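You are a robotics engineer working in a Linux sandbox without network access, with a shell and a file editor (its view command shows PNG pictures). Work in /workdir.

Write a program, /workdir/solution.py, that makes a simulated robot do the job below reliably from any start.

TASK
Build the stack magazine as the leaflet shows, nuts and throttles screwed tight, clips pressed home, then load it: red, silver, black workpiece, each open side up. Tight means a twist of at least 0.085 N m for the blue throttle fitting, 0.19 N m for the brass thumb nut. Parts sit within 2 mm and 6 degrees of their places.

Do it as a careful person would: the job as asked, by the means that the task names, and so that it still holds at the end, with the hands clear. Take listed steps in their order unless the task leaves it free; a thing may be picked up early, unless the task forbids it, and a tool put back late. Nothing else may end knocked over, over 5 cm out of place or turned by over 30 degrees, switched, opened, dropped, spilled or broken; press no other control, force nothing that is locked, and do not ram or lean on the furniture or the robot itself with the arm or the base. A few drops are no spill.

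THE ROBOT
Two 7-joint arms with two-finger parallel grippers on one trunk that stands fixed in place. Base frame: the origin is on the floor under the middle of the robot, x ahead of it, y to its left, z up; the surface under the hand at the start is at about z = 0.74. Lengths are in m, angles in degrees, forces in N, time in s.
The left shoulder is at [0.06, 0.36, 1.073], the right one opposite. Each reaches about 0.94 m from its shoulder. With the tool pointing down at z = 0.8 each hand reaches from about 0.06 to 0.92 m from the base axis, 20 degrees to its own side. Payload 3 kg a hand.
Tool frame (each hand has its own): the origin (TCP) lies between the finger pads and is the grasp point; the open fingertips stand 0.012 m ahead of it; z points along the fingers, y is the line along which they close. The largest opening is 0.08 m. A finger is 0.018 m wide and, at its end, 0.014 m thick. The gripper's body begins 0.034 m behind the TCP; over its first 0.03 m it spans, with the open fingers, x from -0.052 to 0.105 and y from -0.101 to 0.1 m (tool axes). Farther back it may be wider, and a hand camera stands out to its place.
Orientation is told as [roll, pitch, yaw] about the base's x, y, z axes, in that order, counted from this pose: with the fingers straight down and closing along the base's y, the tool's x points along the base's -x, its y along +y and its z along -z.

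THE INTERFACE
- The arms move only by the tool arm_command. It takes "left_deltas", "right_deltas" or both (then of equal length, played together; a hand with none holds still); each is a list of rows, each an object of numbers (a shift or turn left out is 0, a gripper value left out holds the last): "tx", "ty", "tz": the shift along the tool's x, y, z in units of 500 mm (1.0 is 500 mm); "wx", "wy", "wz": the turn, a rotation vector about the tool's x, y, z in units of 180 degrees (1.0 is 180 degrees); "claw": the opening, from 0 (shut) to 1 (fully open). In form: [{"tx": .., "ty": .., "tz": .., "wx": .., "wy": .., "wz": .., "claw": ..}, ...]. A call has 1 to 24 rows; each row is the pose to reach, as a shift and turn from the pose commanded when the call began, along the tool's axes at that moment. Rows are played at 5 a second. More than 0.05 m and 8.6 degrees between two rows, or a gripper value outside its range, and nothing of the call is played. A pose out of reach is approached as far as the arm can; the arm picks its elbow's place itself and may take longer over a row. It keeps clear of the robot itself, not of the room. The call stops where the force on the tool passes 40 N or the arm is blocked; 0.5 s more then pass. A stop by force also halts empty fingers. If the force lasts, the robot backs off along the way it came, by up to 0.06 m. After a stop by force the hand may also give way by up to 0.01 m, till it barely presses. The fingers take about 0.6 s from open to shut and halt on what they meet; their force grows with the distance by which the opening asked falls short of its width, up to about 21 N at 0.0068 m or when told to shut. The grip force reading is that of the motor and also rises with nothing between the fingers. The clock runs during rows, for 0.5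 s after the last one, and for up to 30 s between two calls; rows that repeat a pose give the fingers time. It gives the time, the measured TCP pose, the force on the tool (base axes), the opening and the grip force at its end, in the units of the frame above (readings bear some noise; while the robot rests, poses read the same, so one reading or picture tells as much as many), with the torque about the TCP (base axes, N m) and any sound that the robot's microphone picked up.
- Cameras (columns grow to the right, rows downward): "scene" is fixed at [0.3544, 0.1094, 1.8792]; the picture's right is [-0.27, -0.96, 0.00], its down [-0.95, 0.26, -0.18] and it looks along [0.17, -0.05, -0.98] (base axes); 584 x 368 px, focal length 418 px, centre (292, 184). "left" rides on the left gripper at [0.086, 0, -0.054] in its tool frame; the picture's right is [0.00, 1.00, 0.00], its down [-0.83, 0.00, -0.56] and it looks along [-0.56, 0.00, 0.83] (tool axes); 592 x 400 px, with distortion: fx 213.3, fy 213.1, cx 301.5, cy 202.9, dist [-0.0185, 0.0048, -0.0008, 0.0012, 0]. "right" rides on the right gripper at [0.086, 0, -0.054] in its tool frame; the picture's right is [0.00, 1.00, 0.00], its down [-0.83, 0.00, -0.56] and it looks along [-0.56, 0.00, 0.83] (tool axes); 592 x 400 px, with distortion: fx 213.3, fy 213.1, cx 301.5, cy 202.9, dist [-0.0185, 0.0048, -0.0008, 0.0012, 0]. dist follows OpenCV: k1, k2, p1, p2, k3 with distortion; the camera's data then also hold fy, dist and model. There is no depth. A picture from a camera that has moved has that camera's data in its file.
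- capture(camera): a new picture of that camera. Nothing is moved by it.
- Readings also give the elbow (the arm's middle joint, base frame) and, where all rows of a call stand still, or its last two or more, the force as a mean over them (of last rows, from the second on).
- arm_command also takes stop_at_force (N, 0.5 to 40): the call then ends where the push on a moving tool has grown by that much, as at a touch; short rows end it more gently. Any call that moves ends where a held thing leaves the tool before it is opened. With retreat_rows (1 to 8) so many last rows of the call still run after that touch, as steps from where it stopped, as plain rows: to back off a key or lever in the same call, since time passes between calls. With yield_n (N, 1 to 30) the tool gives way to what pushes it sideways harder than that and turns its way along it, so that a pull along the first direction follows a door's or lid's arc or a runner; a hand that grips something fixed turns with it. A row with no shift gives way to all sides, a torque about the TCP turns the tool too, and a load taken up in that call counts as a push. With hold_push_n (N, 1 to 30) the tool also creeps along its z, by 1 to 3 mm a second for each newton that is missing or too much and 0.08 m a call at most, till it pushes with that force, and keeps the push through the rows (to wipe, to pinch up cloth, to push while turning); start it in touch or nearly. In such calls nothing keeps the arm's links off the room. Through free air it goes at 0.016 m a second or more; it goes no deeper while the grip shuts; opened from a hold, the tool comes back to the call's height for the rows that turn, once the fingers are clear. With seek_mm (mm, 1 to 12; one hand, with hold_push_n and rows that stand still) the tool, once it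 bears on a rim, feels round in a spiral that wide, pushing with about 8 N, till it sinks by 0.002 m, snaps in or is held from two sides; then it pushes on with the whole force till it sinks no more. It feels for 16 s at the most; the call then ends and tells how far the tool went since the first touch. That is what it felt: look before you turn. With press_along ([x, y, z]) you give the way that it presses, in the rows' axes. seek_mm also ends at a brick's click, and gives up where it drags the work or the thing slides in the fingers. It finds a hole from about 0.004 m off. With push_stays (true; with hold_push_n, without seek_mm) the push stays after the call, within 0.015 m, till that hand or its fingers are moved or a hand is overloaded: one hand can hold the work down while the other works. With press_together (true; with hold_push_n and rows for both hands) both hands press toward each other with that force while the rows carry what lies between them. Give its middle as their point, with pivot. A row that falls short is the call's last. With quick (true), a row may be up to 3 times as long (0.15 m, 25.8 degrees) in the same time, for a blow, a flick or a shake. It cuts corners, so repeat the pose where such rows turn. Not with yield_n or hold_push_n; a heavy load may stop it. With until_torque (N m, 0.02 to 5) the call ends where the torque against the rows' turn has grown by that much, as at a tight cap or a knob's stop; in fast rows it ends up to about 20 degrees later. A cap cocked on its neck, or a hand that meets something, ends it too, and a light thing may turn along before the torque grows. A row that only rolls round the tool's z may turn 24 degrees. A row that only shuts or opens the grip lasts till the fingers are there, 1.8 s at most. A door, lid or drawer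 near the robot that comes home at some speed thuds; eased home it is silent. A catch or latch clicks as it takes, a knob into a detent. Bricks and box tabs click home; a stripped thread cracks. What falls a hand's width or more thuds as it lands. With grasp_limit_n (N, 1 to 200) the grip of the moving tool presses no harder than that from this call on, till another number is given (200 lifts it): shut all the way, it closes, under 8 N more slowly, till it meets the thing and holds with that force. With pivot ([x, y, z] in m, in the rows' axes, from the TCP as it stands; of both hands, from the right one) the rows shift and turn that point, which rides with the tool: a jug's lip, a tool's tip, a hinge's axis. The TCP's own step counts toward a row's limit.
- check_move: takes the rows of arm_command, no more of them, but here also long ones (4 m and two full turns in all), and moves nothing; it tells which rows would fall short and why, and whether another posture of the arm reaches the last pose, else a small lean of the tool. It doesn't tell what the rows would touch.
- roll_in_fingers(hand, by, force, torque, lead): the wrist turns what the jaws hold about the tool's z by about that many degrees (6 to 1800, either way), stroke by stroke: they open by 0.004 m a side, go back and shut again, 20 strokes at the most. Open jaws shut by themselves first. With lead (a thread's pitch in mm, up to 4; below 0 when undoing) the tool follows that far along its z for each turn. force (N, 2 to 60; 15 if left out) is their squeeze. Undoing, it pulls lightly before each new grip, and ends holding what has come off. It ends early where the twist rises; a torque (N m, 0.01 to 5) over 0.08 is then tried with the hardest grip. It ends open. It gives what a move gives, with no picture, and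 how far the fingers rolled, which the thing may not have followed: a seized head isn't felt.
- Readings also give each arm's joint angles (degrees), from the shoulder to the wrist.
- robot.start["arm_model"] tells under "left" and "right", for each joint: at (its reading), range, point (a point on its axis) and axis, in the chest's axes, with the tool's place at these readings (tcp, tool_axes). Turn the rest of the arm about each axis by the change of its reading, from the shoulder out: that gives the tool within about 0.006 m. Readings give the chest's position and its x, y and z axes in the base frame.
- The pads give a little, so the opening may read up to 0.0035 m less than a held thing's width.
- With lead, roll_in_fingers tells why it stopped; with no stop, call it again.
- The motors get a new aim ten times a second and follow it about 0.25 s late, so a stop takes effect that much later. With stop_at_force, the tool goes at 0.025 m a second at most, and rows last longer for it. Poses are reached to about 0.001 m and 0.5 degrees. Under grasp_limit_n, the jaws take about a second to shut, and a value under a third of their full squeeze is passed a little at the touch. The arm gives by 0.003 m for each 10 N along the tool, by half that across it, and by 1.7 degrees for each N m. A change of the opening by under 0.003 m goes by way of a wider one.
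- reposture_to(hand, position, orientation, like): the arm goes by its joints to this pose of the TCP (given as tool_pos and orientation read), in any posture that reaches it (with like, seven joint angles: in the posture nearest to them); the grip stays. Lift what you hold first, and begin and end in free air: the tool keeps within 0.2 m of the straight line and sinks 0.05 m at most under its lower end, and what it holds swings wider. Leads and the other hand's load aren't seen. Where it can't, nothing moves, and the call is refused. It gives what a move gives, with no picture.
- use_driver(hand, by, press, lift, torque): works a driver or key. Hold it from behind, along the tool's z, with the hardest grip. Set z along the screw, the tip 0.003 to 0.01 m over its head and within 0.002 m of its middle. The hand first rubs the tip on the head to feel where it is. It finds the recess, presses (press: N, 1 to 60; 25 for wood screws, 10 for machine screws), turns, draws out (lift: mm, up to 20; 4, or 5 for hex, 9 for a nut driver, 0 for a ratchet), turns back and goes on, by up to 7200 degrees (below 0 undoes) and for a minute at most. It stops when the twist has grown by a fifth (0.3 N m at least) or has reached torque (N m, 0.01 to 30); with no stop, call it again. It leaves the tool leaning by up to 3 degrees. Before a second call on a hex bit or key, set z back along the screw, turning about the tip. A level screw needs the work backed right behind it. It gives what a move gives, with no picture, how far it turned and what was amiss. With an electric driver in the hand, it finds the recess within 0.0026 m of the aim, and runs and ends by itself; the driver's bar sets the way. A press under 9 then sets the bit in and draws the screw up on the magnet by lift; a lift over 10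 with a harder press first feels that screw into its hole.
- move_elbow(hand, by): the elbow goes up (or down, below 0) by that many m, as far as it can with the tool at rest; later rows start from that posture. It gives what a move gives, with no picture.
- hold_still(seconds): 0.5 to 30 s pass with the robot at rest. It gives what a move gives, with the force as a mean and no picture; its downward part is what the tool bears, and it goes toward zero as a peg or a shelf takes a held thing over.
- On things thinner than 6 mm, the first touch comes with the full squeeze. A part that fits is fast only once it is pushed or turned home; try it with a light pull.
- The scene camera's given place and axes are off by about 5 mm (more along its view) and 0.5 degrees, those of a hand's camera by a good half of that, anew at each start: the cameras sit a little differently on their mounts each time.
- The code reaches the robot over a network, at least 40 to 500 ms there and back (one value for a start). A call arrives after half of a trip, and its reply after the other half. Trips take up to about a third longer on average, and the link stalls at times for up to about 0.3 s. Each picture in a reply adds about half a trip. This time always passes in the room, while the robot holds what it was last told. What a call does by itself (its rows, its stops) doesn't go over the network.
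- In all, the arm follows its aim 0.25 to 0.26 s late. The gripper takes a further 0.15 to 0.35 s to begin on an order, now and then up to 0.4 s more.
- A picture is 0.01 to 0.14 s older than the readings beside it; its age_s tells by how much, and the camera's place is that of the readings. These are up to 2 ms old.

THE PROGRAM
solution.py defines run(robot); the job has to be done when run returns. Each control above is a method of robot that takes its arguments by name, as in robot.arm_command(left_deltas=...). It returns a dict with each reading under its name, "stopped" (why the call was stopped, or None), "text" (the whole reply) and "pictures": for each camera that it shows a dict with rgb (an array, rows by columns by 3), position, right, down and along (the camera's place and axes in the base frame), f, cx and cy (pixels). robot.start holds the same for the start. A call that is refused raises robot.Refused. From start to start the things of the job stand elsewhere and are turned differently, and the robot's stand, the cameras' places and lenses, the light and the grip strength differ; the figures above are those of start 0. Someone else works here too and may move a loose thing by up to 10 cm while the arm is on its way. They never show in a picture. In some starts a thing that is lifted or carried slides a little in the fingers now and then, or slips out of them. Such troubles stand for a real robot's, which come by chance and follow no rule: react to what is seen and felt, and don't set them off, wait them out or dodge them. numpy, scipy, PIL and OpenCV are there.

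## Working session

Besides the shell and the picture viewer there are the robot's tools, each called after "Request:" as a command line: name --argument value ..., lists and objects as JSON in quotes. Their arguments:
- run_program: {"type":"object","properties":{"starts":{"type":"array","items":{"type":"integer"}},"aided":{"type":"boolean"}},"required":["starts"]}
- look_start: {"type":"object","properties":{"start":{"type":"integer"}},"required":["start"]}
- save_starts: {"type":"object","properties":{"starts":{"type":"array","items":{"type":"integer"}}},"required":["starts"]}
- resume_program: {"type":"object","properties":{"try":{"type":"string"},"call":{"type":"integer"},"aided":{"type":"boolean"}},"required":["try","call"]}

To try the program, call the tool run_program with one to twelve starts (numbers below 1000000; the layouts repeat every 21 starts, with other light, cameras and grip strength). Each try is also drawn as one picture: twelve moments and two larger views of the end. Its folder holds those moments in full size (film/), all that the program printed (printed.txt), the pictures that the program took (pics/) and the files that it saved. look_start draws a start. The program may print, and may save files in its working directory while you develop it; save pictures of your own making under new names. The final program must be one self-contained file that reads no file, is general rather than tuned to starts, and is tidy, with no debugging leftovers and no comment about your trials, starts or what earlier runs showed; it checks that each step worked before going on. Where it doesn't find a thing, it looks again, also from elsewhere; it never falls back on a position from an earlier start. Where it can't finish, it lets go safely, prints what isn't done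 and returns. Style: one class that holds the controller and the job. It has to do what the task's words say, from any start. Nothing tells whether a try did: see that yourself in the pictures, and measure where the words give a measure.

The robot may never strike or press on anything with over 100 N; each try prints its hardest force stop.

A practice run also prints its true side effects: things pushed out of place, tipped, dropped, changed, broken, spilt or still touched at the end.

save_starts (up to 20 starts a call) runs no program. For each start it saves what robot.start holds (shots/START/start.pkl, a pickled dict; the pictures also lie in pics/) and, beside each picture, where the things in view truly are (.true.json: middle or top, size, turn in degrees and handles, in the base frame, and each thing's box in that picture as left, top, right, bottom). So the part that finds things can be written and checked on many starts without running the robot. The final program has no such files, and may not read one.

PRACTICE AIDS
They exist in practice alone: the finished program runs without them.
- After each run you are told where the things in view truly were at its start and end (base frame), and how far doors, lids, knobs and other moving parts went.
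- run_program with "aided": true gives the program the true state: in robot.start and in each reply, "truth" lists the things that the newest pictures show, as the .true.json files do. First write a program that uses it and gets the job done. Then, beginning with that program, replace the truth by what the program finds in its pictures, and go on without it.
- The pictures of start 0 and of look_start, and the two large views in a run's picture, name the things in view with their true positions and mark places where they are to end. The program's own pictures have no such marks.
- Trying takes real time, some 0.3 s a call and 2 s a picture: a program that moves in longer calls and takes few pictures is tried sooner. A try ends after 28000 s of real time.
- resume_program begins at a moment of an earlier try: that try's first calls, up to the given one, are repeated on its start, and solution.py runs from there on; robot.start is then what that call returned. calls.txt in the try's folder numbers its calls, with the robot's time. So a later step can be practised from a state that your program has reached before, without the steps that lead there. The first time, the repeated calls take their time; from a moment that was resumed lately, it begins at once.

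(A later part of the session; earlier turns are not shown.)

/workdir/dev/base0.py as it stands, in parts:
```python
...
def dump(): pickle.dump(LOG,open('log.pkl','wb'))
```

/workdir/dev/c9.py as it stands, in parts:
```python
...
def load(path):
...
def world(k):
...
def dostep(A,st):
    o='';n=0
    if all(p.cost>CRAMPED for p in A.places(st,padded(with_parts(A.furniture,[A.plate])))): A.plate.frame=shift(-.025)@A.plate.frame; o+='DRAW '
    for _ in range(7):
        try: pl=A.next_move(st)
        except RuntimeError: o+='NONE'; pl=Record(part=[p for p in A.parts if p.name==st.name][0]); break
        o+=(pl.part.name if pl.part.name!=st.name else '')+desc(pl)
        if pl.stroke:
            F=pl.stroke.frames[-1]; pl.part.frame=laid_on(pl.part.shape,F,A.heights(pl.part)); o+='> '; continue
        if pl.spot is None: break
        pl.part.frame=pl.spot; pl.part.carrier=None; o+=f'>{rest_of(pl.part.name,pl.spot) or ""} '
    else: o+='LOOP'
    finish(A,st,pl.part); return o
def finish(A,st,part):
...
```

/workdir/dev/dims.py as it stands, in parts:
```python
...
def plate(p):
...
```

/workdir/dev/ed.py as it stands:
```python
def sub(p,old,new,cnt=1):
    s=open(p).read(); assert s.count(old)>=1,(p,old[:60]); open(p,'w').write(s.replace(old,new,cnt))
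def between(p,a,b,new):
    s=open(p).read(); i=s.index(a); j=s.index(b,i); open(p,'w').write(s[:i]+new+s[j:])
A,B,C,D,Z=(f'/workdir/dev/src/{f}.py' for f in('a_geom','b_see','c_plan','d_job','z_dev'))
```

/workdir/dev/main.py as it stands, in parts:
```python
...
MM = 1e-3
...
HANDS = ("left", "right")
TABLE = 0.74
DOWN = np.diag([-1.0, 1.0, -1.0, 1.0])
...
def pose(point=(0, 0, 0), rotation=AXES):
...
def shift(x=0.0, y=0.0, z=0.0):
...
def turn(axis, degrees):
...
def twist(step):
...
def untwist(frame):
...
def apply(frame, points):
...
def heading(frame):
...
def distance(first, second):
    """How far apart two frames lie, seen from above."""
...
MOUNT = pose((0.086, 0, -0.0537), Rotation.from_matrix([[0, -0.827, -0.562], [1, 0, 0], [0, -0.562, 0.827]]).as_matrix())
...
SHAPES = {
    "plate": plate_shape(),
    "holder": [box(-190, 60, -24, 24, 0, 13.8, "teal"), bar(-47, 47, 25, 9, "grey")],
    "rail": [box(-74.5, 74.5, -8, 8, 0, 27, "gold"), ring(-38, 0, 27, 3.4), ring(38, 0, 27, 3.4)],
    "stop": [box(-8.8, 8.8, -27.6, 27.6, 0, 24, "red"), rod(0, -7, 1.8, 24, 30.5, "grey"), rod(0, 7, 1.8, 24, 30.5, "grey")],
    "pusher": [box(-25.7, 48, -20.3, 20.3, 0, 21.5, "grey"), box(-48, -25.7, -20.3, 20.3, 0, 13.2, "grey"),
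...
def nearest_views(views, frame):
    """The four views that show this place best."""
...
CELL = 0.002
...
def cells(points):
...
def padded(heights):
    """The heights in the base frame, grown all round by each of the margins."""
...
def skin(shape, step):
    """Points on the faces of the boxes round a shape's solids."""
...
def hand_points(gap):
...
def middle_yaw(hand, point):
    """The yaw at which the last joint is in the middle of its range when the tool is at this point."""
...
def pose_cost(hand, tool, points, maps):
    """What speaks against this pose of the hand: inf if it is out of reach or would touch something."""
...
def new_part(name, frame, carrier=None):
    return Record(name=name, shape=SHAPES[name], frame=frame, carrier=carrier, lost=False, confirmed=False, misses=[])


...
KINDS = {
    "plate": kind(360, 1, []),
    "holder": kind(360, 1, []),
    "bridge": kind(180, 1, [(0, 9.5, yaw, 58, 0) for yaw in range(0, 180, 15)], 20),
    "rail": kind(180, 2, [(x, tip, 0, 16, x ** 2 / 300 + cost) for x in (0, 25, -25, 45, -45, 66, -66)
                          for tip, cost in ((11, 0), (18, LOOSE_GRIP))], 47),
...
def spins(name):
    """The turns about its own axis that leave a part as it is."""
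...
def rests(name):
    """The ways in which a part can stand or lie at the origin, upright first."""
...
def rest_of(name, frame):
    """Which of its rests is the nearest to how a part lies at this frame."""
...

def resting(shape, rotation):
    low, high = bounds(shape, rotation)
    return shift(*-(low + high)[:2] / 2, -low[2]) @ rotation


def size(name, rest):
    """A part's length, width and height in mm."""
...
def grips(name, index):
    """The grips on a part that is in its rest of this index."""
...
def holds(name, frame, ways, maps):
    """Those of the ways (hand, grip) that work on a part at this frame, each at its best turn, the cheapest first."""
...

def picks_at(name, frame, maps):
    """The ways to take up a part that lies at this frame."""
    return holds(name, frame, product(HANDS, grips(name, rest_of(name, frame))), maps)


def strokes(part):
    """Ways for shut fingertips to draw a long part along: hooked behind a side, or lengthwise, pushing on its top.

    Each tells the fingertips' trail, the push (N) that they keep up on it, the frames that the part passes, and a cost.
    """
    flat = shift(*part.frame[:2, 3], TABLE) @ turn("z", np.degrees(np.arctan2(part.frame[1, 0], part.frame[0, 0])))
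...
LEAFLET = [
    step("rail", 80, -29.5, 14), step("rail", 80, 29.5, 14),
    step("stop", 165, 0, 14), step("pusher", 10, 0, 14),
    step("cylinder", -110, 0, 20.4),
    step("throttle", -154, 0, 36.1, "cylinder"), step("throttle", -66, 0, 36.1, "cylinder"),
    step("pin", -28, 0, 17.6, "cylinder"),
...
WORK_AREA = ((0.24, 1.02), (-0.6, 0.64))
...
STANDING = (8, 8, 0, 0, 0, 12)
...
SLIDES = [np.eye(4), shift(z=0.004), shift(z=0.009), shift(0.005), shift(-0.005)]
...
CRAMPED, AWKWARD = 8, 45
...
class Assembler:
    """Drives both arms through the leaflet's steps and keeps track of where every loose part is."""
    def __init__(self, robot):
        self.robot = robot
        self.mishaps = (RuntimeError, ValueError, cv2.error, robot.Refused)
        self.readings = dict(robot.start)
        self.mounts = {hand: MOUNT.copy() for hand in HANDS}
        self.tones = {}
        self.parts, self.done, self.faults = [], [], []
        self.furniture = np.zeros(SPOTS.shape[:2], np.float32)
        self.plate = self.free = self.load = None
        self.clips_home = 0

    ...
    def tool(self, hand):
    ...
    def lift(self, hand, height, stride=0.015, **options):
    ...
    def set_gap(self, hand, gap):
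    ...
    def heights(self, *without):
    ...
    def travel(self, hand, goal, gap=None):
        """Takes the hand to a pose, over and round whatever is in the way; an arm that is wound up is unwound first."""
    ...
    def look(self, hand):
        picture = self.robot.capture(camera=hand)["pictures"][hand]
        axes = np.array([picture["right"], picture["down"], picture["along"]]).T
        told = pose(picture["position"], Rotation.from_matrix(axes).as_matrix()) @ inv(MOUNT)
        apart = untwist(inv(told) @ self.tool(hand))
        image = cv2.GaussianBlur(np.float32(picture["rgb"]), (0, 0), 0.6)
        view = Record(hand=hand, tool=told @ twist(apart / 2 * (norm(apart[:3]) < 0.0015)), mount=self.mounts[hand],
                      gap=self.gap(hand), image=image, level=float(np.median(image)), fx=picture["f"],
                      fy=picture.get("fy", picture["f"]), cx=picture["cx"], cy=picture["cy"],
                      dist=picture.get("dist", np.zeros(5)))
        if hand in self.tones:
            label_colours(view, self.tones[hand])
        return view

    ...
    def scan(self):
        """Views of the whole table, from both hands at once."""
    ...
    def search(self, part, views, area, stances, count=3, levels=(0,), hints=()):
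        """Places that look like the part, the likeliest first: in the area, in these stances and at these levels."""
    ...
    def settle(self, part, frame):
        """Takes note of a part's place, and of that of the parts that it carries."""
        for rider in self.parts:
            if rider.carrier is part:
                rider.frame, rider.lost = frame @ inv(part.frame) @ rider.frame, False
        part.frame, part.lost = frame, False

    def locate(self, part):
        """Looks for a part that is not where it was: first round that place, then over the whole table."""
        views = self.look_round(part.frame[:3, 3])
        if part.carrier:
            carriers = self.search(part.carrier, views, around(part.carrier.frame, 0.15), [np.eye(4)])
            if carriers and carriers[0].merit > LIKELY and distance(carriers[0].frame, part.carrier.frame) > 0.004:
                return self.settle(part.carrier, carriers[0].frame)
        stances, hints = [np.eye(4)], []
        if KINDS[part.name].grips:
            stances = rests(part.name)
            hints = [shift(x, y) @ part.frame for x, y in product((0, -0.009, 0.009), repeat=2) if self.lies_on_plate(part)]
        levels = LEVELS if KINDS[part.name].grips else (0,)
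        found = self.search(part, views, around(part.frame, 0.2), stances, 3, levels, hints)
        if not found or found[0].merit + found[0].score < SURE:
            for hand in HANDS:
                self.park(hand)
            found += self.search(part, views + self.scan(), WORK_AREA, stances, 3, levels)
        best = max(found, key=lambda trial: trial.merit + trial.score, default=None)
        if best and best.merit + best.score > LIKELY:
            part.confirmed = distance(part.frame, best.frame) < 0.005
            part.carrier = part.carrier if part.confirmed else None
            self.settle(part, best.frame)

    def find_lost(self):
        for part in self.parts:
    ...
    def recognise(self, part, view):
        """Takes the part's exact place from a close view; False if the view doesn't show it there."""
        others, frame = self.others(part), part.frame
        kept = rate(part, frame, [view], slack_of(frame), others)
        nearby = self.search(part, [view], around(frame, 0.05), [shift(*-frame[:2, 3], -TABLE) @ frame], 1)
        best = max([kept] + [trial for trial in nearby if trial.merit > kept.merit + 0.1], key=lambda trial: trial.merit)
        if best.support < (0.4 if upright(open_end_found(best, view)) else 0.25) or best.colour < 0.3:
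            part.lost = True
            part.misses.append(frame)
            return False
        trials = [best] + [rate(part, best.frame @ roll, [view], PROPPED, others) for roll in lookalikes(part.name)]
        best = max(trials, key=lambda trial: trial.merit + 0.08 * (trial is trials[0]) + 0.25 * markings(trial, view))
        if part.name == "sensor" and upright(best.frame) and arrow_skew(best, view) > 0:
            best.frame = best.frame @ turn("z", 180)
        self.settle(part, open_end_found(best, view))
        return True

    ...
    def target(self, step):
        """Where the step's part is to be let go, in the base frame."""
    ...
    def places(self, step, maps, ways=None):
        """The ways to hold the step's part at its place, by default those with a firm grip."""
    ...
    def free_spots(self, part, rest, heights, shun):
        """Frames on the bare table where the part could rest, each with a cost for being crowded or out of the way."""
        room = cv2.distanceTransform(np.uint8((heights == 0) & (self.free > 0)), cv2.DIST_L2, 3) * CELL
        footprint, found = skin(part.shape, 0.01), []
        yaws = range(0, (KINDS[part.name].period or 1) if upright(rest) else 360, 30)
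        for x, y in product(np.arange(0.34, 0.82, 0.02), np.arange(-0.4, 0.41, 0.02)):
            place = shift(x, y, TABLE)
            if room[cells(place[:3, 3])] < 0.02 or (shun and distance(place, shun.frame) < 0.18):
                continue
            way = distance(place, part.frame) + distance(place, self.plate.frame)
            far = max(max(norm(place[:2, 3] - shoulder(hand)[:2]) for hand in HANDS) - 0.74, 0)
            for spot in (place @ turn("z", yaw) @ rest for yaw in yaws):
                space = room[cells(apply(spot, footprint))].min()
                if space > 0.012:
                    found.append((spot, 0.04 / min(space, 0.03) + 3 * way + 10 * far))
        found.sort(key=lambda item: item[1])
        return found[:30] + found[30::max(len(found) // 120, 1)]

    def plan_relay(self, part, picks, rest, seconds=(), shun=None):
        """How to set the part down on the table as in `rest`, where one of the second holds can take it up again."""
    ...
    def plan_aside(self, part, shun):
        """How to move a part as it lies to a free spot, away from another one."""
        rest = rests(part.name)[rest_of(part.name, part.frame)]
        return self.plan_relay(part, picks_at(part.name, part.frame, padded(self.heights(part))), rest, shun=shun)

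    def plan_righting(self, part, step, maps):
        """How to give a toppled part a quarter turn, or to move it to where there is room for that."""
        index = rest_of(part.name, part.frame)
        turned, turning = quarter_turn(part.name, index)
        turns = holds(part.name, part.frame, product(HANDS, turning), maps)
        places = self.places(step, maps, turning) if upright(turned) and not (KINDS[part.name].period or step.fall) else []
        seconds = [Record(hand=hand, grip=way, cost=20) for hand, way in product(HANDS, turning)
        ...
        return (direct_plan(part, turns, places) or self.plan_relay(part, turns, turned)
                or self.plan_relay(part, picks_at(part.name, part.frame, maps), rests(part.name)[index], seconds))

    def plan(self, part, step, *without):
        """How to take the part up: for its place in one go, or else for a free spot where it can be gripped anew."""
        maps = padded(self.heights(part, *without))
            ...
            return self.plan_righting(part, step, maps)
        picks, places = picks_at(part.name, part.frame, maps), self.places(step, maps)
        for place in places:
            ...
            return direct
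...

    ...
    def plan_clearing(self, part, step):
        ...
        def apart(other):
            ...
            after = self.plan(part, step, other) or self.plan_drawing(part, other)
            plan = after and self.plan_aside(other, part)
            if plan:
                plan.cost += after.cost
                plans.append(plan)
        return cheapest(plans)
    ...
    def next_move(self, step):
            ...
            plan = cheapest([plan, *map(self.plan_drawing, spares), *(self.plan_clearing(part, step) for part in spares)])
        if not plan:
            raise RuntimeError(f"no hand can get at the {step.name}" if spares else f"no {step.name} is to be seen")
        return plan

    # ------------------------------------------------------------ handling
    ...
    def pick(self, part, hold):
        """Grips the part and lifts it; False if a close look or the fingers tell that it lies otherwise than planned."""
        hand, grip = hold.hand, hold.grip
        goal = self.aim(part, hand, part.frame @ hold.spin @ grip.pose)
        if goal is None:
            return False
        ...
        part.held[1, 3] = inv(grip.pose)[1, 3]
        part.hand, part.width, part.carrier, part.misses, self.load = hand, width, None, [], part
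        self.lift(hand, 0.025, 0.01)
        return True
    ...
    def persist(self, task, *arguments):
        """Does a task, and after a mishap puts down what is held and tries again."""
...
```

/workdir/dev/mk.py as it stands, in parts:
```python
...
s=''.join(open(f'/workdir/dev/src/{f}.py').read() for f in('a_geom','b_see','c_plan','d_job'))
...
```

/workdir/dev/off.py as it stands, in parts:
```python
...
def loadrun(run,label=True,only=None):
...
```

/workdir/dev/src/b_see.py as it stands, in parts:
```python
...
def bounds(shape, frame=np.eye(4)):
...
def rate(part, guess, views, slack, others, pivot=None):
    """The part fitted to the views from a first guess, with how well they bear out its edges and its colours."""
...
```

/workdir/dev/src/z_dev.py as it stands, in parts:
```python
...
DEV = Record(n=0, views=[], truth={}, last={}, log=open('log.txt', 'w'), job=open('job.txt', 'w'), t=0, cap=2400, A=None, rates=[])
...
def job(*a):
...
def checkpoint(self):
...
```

```bash
cd /workdir/dev; export OMP_NUM_THREADS=1 OPENBLAS_NUM_THREADS=1; cat > h18.py <<'E'
"""merits of slide hypotheses at the first look after each pick"""
from off import *
import glob,re
out=[]
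KEY={'pin':'pin','throttle':'throttle','reed':'reed','stop':'end stop','pusher':'pusher','bridge':'bridge','tube':'tube'}
for d in sorted(glob.glob('../runs/0*'))[int(sys.argv[1])::2]:
    if d[8:11] not in('028','035','040') or d[8:] in('040_start129','035_start114'): continue
    tools={}; ev=[]; pick=None
    for l in open(d+'/log.txt'):
        m=re.match(r'\[(\d+)\] \d+s arm_ (\w) .*? at \[(.*?)\] \[(.*?)\]',l)
        if m: tools[int(m[1])]=pose(np.array(m[3].split(),float)/1e3,Rotation.from_euler('xyz',np.array(m[4].split(),float),degrees=True).as_matrix())@DOWN
    for l in open(d+'/job.txt'):
        m=re.match(r'\[(\d+)\]\s+picked',l)
        if m: pick=int(m[1])
        m=re.match(r'\[(\d+)\]\s+held (.*?) s0?[\d.]+ c',l)
        if m and pick and m[2] not in('rail','cylinder'): ev.append((pick,int(m[1]),m[2])); pick=None
        elif m: pick=None
    D,V=loadrun(d[8:],only=[e[1] for e in ev])
    for (pick,n,name),v in zip(ev,V):
        T=tools[pick-1]; F=min((F for k,F in v.parts if k==name),key=lambda F:distance(F,T))
        held=inv(T)@F; mid=apply(held,np.mean(bounds(SHAPES[name]),0)*[0,0,1]); held=shift(y=-mid[1]*(name!='sensor' and name!='pusher'))@held
        def true(n,tool):
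            c=[(norm(np.array(c)-tool[:3,3]),apply(inv(tool),np.array(c))) for k,h in D['truth'].items() if name.split()[0] in k for a,c,y,t in h if a==n]
            return min(c,key=lambda c:c[0])[1] if c and min(x[0] for x in c)<.04 else None
        a,b=true(pick-1,T),true(n-1,tools[n-1])
        tr=None if a is None or b is None else v.tool[:3,:3]@(b-a)*1e3
        part=new_part(name,v.tool@held); slack=(2,.3,1.5,1,3 if KINDS[name].period else 1,1)
        others=[new_part(k,G) for k,G in v.parts if G is not F and distance(G,v.tool)<.35]
        R=[rate(part,v.tool@s@held,[v],slack,others,v.tool) for s in SLIDES]
        c=np.mean(bounds(part.shape),0)
        out.append((d[8:],n,name,tr,[(t.merit,(apply(t.frame,c)-apply(part.frame,c))*1e3) for t in R]))
pickle.dump(out,open(f'h18_{sys.argv[1]}.pkl','wb'))
E
(python h18.py 0 > h18_0.out 2>&1 &); (python h18.py 1 > h18_1.out 2>&1 &); sleep 1; sed -n 278,303p src/b_see.py
```

```text
    tone = np.log(sample(view.image, project(view, apply(seen, at_height(spots, 0.025)))).mean(2) + 4)[inside]
    shading = at_height(spots[inside], 1)
    relief = np.abs(tone - shading @ np.linalg.lstsq(shading, tone, rcond=None)[0]).mean()
    return facing if relief > 0.09 else facing @ flip


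def arrow_skew(sensor, view):
    """Above zero if the white arrow on the sensor's top tapers toward the sensor's +x, below zero if toward its -x."""
    ticks = np.linspace(-0.0065, 0.0065, 40)
    face = apply(inv(camera(view)) @ sensor.frame, at_height(grid(ticks, ticks), 0.0243))
    red = sample(view.image, project(view, face))[..., 0]
    widths = np.sum(red > (np.median(red) + red.max()) / 2, 0) + 1e-9
    return np.average((ticks - np.average(ticks, weights=widths)) ** 3, weights=widths) / MM ** 3


def markings(part, view):
    """How well the part's marks bear out its frame: each one on a face in view counts 1 if it shows, -1 if not."""
    seen, ticks, score = inv(camera(view)) @ part.frame, np.linspace(-1, 1, 15), 0.0
    eye = inv(seen)[:3, 3]
    for x, y, z, length, width, white in MARKS.get(part.name, ()):
        if (eye[2] - z * MM) * (1 if z else -1) > 0.25 * norm(eye):
            patch = at_height(grid(x + length * ticks, y + width * ticks), z) * MM
            tone = np.log(sample(view.image, project(view, apply(seen, patch)))[..., int(not white)] + 4)
            contrast = tone.max() - np.percentile(tone, 40) if white else np.percentile(tone, 70) - tone.min()
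            score += np.clip(contrast / 0.15 - 2, -1, 1)
    return score
```

```bash
cd /workdir/dev; cat > p5.py <<'E'
from ed import *
# camera's given place
sub(D,"""        self.tones = {}
""","""        self.mount_readings = {hand: [] for hand in HANDS}
        self.tones = {}
""")
sub(D,"""        picture = self.robot.capture(camera=hand)["pictures"][hand]
        axes = np.array([picture["right"], picture["down"], picture["along"]]).T
        told = pose(picture["position"], Rotation.from_matrix(axes).as_matrix()) @ inv(MOUNT)
""","""        \"\"\"A new view; its tool pose is the mean of the last reading and of what the camera's given place implies.\"\"\"
        picture = self.robot.capture(camera=hand)["pictures"][hand]
        axes = np.array([picture["right"], picture["down"], picture["along"]]).T
        given = pose(picture["position"], Rotation.from_matrix(axes).as_matrix())
        self.mount_readings[hand].append(untwist(inv(self.tool(hand) @ MOUNT) @ given))
        told = given @ inv(MOUNT @ twist(np.median(self.mount_readings[hand], 0)))
""")
# snags
sub(C,"confirmed=False, misses=[])","confirmed=False, misses=[], snags=[])")
sub(C,'''def picks_at(name, frame, maps):
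    """The ways to take up a part that lies at this frame."""
    return holds(name, frame, product(HANDS, grips(name, rest_of(name, frame))), maps)
''','''def picks_at(name, frame, maps):
    """The ways to take up a part that lies at this frame."""
    return holds(name, frame, product(HANDS, grips(name, rest_of(name, frame))), maps)


def picks_of(part, maps, ways=None):
    """The ways to take up a part where it is, by default with any of its grips, but for those that have twice failed there."""
    ways = grips(part.name, rest_of(part.name, part.frame)) if ways is None else ways
    return holds(part.name, part.frame, product(HANDS, [way for way in ways if part.snags.count(id(way)) < 2]), maps)
''')
sub(D,"picks_at(part.name, part.frame, padded(self.heights(part)))","picks_of(part, padded(self.heights(part)))")
sub(D,"turns = holds(part.name, part.frame, product(HANDS, turning), maps)","turns = picks_of(part, maps, turning)")
sub(D,"self.plan_relay(part, picks_at(part.name, part.frame, maps), rests(part.name)[index], seconds)","self.plan_relay(part, picks_of(part, maps), rests(part.name)[index], seconds)")
sub(D,"picks, places = picks_at(part.name, part.frame, maps), self.places(step, maps)","picks, places = picks_of(part, maps), self.places(step, maps)")
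sub(D,"""        part.frame, part.lost = frame, False

    def locate""","""        if distance(part.frame, frame) > 0.015:
            part.snags = []
        part.frame, part.lost = frame, False

    def locate""")
sub(D,"""        hand, grip = hold.hand, hold.grip
        goal = self.aim""","""        hand, grip = hold.hand, hold.grip
        part.snags.append(id(grip))
        goal = self.aim""")
sub(D,"""        part.hand, part.width, part.carrier, part.misses, self.load = hand, width, None, [], part
""","""        part.hand, part.width, part.carrier, self.load = hand, width, None, part
        part.misses, part.snags = [], []
""")
sub(D,"""        if not plan:
            raise RuntimeError(f"no hand can get at""","""        if not plan:
            for part in spares:
                part.snags, part.lost = [], True
            raise RuntimeError(f"no hand can get at""")
# levelling
sub(C,'''def resting(shape, rotation):''','''def levelled(name, frame):
    """The frame of a part that lies flat on the table, in the rest that is nearest to this frame."""
    rest = rests(name)[rest_of(name, frame)]
    motion = max((frame @ spin for spin in spins(name)), key=lambda spun: rest[2, :3] @ spun[2, :3]) @ inv(rest)
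    return shift(*motion[:2, 3], TABLE) @ turn("z", heading(motion)) @ rest


def resting(shape, rotation):''')
sub(D,'''    def locate(self, part):''','''    def flattened(self, part, trial, views):
        """The trial, or one of the part lying flat if there is nothing to prop it up and the views agree."""
        flat = levelled(part.name, trial.frame)
        if trial.frame[2, 2] > 0.9999 or self.heights(part)[cells(apply(flat, skin(part.shape, 0.004)))].max() > 0:
            return trial
        flat = rate(part, flat, views, STANDING, self.others(part))
        return flat if flat.merit > trial.merit - 0.15 else trial

    def locate(self, part):''')
sub(D,"            self.settle(part, best.frame)\n\n    def find_lost","            self.settle(part, self.flattened(part, best, nearest_views(views, best.frame)).frame)\n\n    def find_lost")
sub(D,"""            found += self.search(part, views + self.scan(), WORK_AREA, stances, 3, levels)
""","""            views += self.scan()
            found += self.search(part, views, WORK_AREA, stances, 3, levels)
""")
sub(D,"""        if part.name == "sensor" and upright""","""        best = self.flattened(part, best, [view])
        if part.name == "sensor" and upright""")
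# roomy spots
sub(D,"""                    found.append((spot, 0.04 / min(space, 0.03) + 3 * way + 10 * far))""",
"""                    cramped = 0.04 / min(space, 0.03) + 4 * (KINDS[part.name].relay - 8) * max(0.09 - space, 0)
                    found.append((spot, cramped + 3 * way + 10 * far))""")
# clearing
sub(D,"""            plan = after and self.plan_aside(other, part)
            if plan:
                plan.cost += after.cost
""","""            plan = (after or apart(other) < 0.13) and self.plan_aside(other, part)
            if plan:
                plan.cost += after.cost if after else 4 * AWKWARD + 1000 * apart(other)
""")
E
python p5.py; python mk.py; cat h18_*.out; ls h18_*.pkl
```

```text
ls: cannot access 'h18_*.pkl': No such file or directory
```

```bash
cd /workdir/dev; export OMP_NUM_THREADS=1 OPENBLAS_NUM_THREADS=1; sed -i 's/for _ in range(7):/for _ in range(11):/; s/except RuntimeError: o+=.NONE.; pl=Record(part=\[p for p in A.parts if p.name==st.name\]\[0\]); break/except RuntimeError: o+="NONE"; pl=Record(part=[p for p in A.parts if p.name==st.name][0]); A.stuck=copy.deepcopy((A.parts,pl.part)); break/' c9.py; cat > c12.py <<'E'
"""dry run: a part lies toppled against a neighbour. c12.py FROM TO [STEP]"""
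from c9 import *
def setup(seed):
    R=np.random.default_rng(seed); k=R.integers(20); A=world(k); i=R.choice([2,5,6,7,7,7,8,9,10,12,13,15,16,17])
    if k==15: A.plate.frame=shift(-.025)@A.plate.frame
    for st in LEAFLET[:i]: finish(A,st,[p for p in A.parts if p.name==st.name][0])
    st=LEAFLET[i]; part=[p for p in A.parts if p.name==st.name][-1]
    A.parts=[p for p in A.parts if p is part or p.name!=st.name]
    H=A.heights(part); home=part.frame; idx=R.integers(len(rests(st.name))) if R.random()<.5 else 1
    room=cv2.distanceTransform(np.uint8(H==0),cv2.DIST_L2,3)*CELL
    for _ in range(5000):
        a=R.uniform(0,1)**2; xy=home[:2,3]*(1-a)+a*A.target(st)[:2,3]+R.normal(0,.04,2)
        F=shift(*xy,TABLE)@turn('z',R.uniform(0,360))@rests(st.name)[idx]
        c=cells(apply(F,skin(part.shape,.004)))
        if H[c].max()==0 and A.free[c].all() and room[c].min()<.003 and F[0,3]<A.plate.frame[0,3]: break
    part.frame=F; part.carrier=None
    near=min((p for p in A.parts if p is not part),key=lambda p:norm(apply(p.frame,skin(p.shape,.004))[:,:2]-F[:2,3],axis=1).min())
    return A,st,part,f'{seed} L{k} {st.name} rest {idx} {np.round(F[:2,3]*1e3)} by {near.name}:'
if __name__=='__main__':
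  for seed in range(*map(int,sys.argv[1:])):
    A,st,part,head=setup(seed); t0=time.time(); o=dostep(A,st)
    print(head,o,f'{time.time()-t0:.0f}s',flush=True)
E
sleep 100; ls h18_*.pkl; cat h18_*.out
```

```text
h18_0.pkl
h18_1.pkl
```

```bash
cd /workdir/dev; export OMP_NUM_THREADS=1 OPENBLAS_NUM_THREADS=1; (python c12.py 0 70 > c12a.out 2>&1 &); (python c12.py 70 140 > c12b.out 2>&1 &); cat > h19.py <<'E'
import pickle,numpy as np
np.set_printoptions(suppress=True,precision=1)
O=[o for k in(0,1) for o in pickle.load(open(f'h18_{k}.pkl','rb'))]
def choose(R,h,k,cap=4): return max(range(len(R)),key=lambda i:R[i][0]-h*(i>0)-k*min(np.hypot(*R[i][1][:2]),cap))
for h,k in((.08,0),(.08,.03),(.08,.05),(.08,.08),(.04,.05),(.04,.08),(0,.08),(.15,.05)):
    bad=[]
    for run,n,name,tr,R in O:
        tr=np.zeros(3) if tr is None else tr
        e=R[choose(R,h,k)][1]-tr*[0,0,1]
        if np.hypot(*e[:2])>2 or abs(e[2])>2.2: bad.append((run[4:]+f':{n}',name[:6],e,tr[2].round(1),choose(R,h,k)))
    print(h,k,len(bad),'of',len(O),'lateral',sum(np.hypot(*b[2][:2])>2 for b in bad))
    if (h,k)==(.04,.08):
        for b in bad: print('    ',*b)
E
python h19.py
```

```text
0.08 0 7 of 410 lateral 3
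0.08 0.03 6 of 410 lateral 3
0.08 0.05 6 of 410 lateral 3
0.08 0.08 5 of 410 lateral 3
0.04 0.05 6 of 410 lateral 3
0.04 0.08 5 of 410 lateral 3
     start105:409 silver [ 0.1  1.4 -2.3] 1.1 0
     start107:409 silver [ 1.   2.1 -0.8] -0.8 0
     start111:466 nut [-0.1 -0.3 -3.5] 0.0 1
     start98:231 sensor [-0.9 -2.7  0.1] -0.4 3
     start108:289 sensor [ 0.5 -2.2  0.5] -0.7 0
0 0.08 6 of 410 lateral 3
0.15 0.05 7 of 410 lateral 3
```

```bash
cd /workdir/dev; cat >> h19.py <<'E'
print()
for run,n,name,tr,R in O:
    if (name=='pin' and run in('028_start85','028_start94','035_start115','040_start131','035_start109')) or (run,n) in(('028_start92',324),('035_start111',383),('035_start111',404)): print(run,n,name,tr,[(round(m,2),d.round(1).tolist()) for m,d in R])
E
python h19.py | tail -9 | sed 's/np.float64//g'
```

```text
035_start109 211 pin [0.1 0.1 0.2] [((1.35), [0.1, -0.5, 0.6]), ((1.28), [0.1, 2.6, -2.3]), ((0.89), [-0.1, 1.9, -9.2]), ((1.27), [0.0, -4.1, -0.7]), ((0.94), [0.1, 4.7, 2.3])]
035_start111 383 reed [ 1.   0.6 -0.3] [((1.3), [0.1, 0.3, -1.1]), ((1.32), [0.2, -1.8, -2.7]), ((0.82), [-0.2, 0.1, -9.4]), ((1.2), [-0.2, 2.7, 0.4]), ((0.63), [0.5, -5.6, 0.5])]
035_start111 404 reed [-0.3 -0.4 -0.2] [((1.35), [0.1, 0.2, -1.3]), ((1.38), [0.4, -1.8, -3.1]), ((0.86), [0.1, 0.8, -9.7]), ((1.27), [-0.1, 2.4, -0.1]), ((0.8), [1.0, -5.0, -0.1])]
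035_start115 225 pin [ 0.2 -0.2  0.1] [((1.29), [0.0, -0.0, -0.6]), ((1.4), [0.3, 1.3, -3.1]), ((0.89), [-0.7, -3.3, -8.5]), ((1.29), [-0.8, -3.2, 2.4]), ((0.82), [0.7, 3.4, -2.0])]
028_start85 198 pin [ 0.  -0.   0.4] [((1.4), [0.3, -0.8, -0.6]), ((1.1), [-0.4, 1.5, -3.8]), ((0.84), [-0.7, 2.7, -8.4]), ((1.11), [-1.1, 4.5, 1.7]), ((1.45), [0.6, -2.4, -2.8])]
028_start92 324 reed [ 0.1 -0.4  0.4] [((1.24), [-0.2, 2.0, 0.6]), ((0.82), [-0.1, -0.4, -3.4]), ((0.73), [-0.3, 0.3, -7.7]), ((1.3), [-0.2, 3.4, 1.4]), ((0.67), [0.2, -5.0, 0.1])]
028_start94 274 pin [-0.1  0.4 -0.4] [((1.3), [0.2, 0.9, -0.6]), ((1.05), [-0.4, -1.7, -3.8]), ((0.82), [-0.6, -2.7, -8.4]), ((1.04), [-1.0, -4.6, 1.7]), ((1.17), [0.6, 2.7, -2.4])]
040_start131 231 pin [ 0.2 -0.6 -1.8] [((1.34), [0.1, 0.2, -1.0]), ((1.35), [0.1, -1.9, -2.5]), ((0.9), [0.1, -0.2, -8.3]), ((1.34), [0.1, 3.9, 0.9]), ((0.98), [0.1, -2.6, -1.3])]
```

```bash
cd /workdir/dev; cat > p6.py <<'E'
from ed import *
between(D,'''        """Finds how the held part sits''','''        part.held = inv(view.tool) @ part.frame
''','''        """Finds how the held part sits in the fingers, where it may have slid, mostly downward, or swung if it is long."""
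        part, long = self.load, size(self.load.name, np.eye(4))[0] > 120
        guesses = [slide @ part.held for slide in SLIDES]
        if long:
            guesses += [turn("y", swing) @ part.held for swing in (-8, 8)]
            guesses += [part.held @ shift(x * MM) for x in (-24, -12, 12, 24)]
        slack = (2, 0.3, 1.5, 1, 3 if KINDS[part.name].period else 1, 1)
        trials = [rate(part, view.tool @ guess, [view], slack, self.others(part), view.tool) for guess in guesses]
        for trial in trials:
            aside = 0 if long else min(distance(trial.frame, view.tool @ part.held), 0.004)
            trial.merit -= 0.08 * (trial is not trials[0]) + 60 * aside
        part.frame = max(trials, key=lambda trial: trial.merit).frame
''')
E
python p6.py; python mk.py; sleep 150; cat c12a.out c12b.out | wc -l;  grep -h "NONE\|LOOP\|Error" c12a.out c12b.out | cut -c1-220
```

```text
15
```

```bash
cd /workdir/dev; cat c12a.out c12b.out | cut -c1-200
```

```text
0 L17 reed rest 1 [630. -58.] by holder: STROKEr0p3.5(43)> l0(49)>1 r34(21)> l0(2) 27s
1 L9 reed rest 1 [ 643. -134.] by plate: STROKEl10p3.5(43)> l0(48)>1 l34(21)> l0(2) 34s
2 L16 pin rest 1 [677.  51.] by plate: STROKEr0p3.5(40)> l0(78)>1 l34(53)> r0(9) 35s
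3 L16 throttle rest 0 [618.  -1.] by holder: l0(6) 1s
4 L14 black workpiece rest 1 [ 572. -169.] by holder: r0(48)>1 r34(21)> r0(8) 12s
5 L13 red workpiece rest 1 [ 557. -119.] by holder: r18(47)>1 r34(21)> r0(8) 14s
6 L8 reed rest 3 [638. -50.] by holder: STROKEl0p0(116)> STROKEl0p3.5(120)> STROKEl20p0(44)> r0(45)>3 l34(21)>1 r0(44)>1 l34(21)> l0(2) 35s
70 L12 pin rest 1 [564. -23.] by tube: STROKEr20p0(46)> l20(85)>1 l34(55)> l0(8) 66s
71 L19 pin rest 1 [697.  99.] by plate: l5(84)>1 l34(54)> l10(10) 6s
72 L19 red workpiece rest 1 [ 706. -142.] by plate: r34(26)> r0(8) 7s
73 L16 sensor rest 0 [541. -53.] by holder: STROKEl0p0(30)> r10(8) 55s
74 L3 silver workpiece rest 1 [ 715. -216.] by plate: r10(48)>1 r34(21)> r0(8) 7s
75 L13 throttle rest 2 [654. 151.] by plate: l10(72)>2 l34(44)>1 l34(12) 15s
76 L11 red workpiece rest 1 [471.  61.] by plate: r5(52)>1 r34(21)> r0(8) 11s
77 L1 red workpiece rest 1 [ 645. -410.] by silver workpiece: r25(51)>1 r34(21)> r0(8) 7s
```

```bash
cd /workdir/dev; cat > x5.py <<'E'
def body(A):
    DEV.cap=820
    R=np.random.default_rng(int(A.readings['left_tool_pos'][0]*1e4+A.readings['right_tool_pos'][1]*1e5)%100000)
    A.persist(A.survey)
    KEY={'pin':'link pin'}
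    def true(name,F):
        c=[(norm(np.array(h[-1][1])-F[:3,3]),h[-1]) for k,h in DEV.truth.items() if KEY.get(name,name) in k]
        return min(c,key=lambda c:c[0])[1] if c else None
    old=Assembler.release
    def release(self):
        p=self.load; a=true(p.name,self.tool(p.hand)); old(self); job('  TRUE put',a,'->',true(p.name,p.frame))
    Assembler.release=release
    names=['pin']+[str(n) for n in R.permutation(['pin','reed','nut','throttle','sensor','reed','red workpiece','stop'])]
    for name in names:
        st=[s for s in LEAFLET if s.name==name][0]
        job('=== TEST',name,f't={DEV.t:.0f}')
        try: part=A.persist(A.fetch,st)
        except A.mishaps as e: job('=== FAIL first',e); continue
        hand=part.hand; H=A.heights(part); room=cv2.distanceTransform(np.uint8((H==0)&(A.free>0)),cv2.DIST_L2,3)*CELL
        for _ in range(2000):
            xy=part.frame[:2,3]+R.normal(0,.06,2); yaw=middle_yaw(hand,np.r_[xy,.8])+R.uniform(-80,80)
            T=shift(*xy,.805)@turn('z',yaw)@turn('y',38)@DOWN
            if .018<room[cells(np.r_[xy,0])]<.05 and xy[0]<A.plate.frame[0,3] and pose_cost(hand,T,hand_points(.05),padded(H))<12: break
        else: job('=== no drop place'); continue
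        try: A.travel(hand,T)
        except A.mishaps as e: job('  lost on the way')
        A.load=None; A.set_gap(hand,.07); A.lift(hand,.04); part.frame=shift(*xy,TABLE); part.lost=True
        job('=== DROPPED',true(name,T)); checkpoint(A)
        twins=[p for p in A.parts if p.name==name and p is not part]
        loose=Assembler.loose
        A.loose=lambda:[p for p in loose(A) if not any(p is t for t in twins)]
        t0=DEV.t
        try:
            part=A.persist(A.fetch,st); job('=== OK',name,true(name,A.tool(part.hand)),f'{DEV.t-t0:.0f}s')
        except A.mishaps as e: job('=== FAIL',name,e,true(name,part.frame))
        del A.loose
E
python mk.py x5.py; cat c12a.out c12b.out | wc -l;  grep -h "NONE\|LOOP\|Error" c12a.out c12b.out | cut -c1-220
```

```text
16
```

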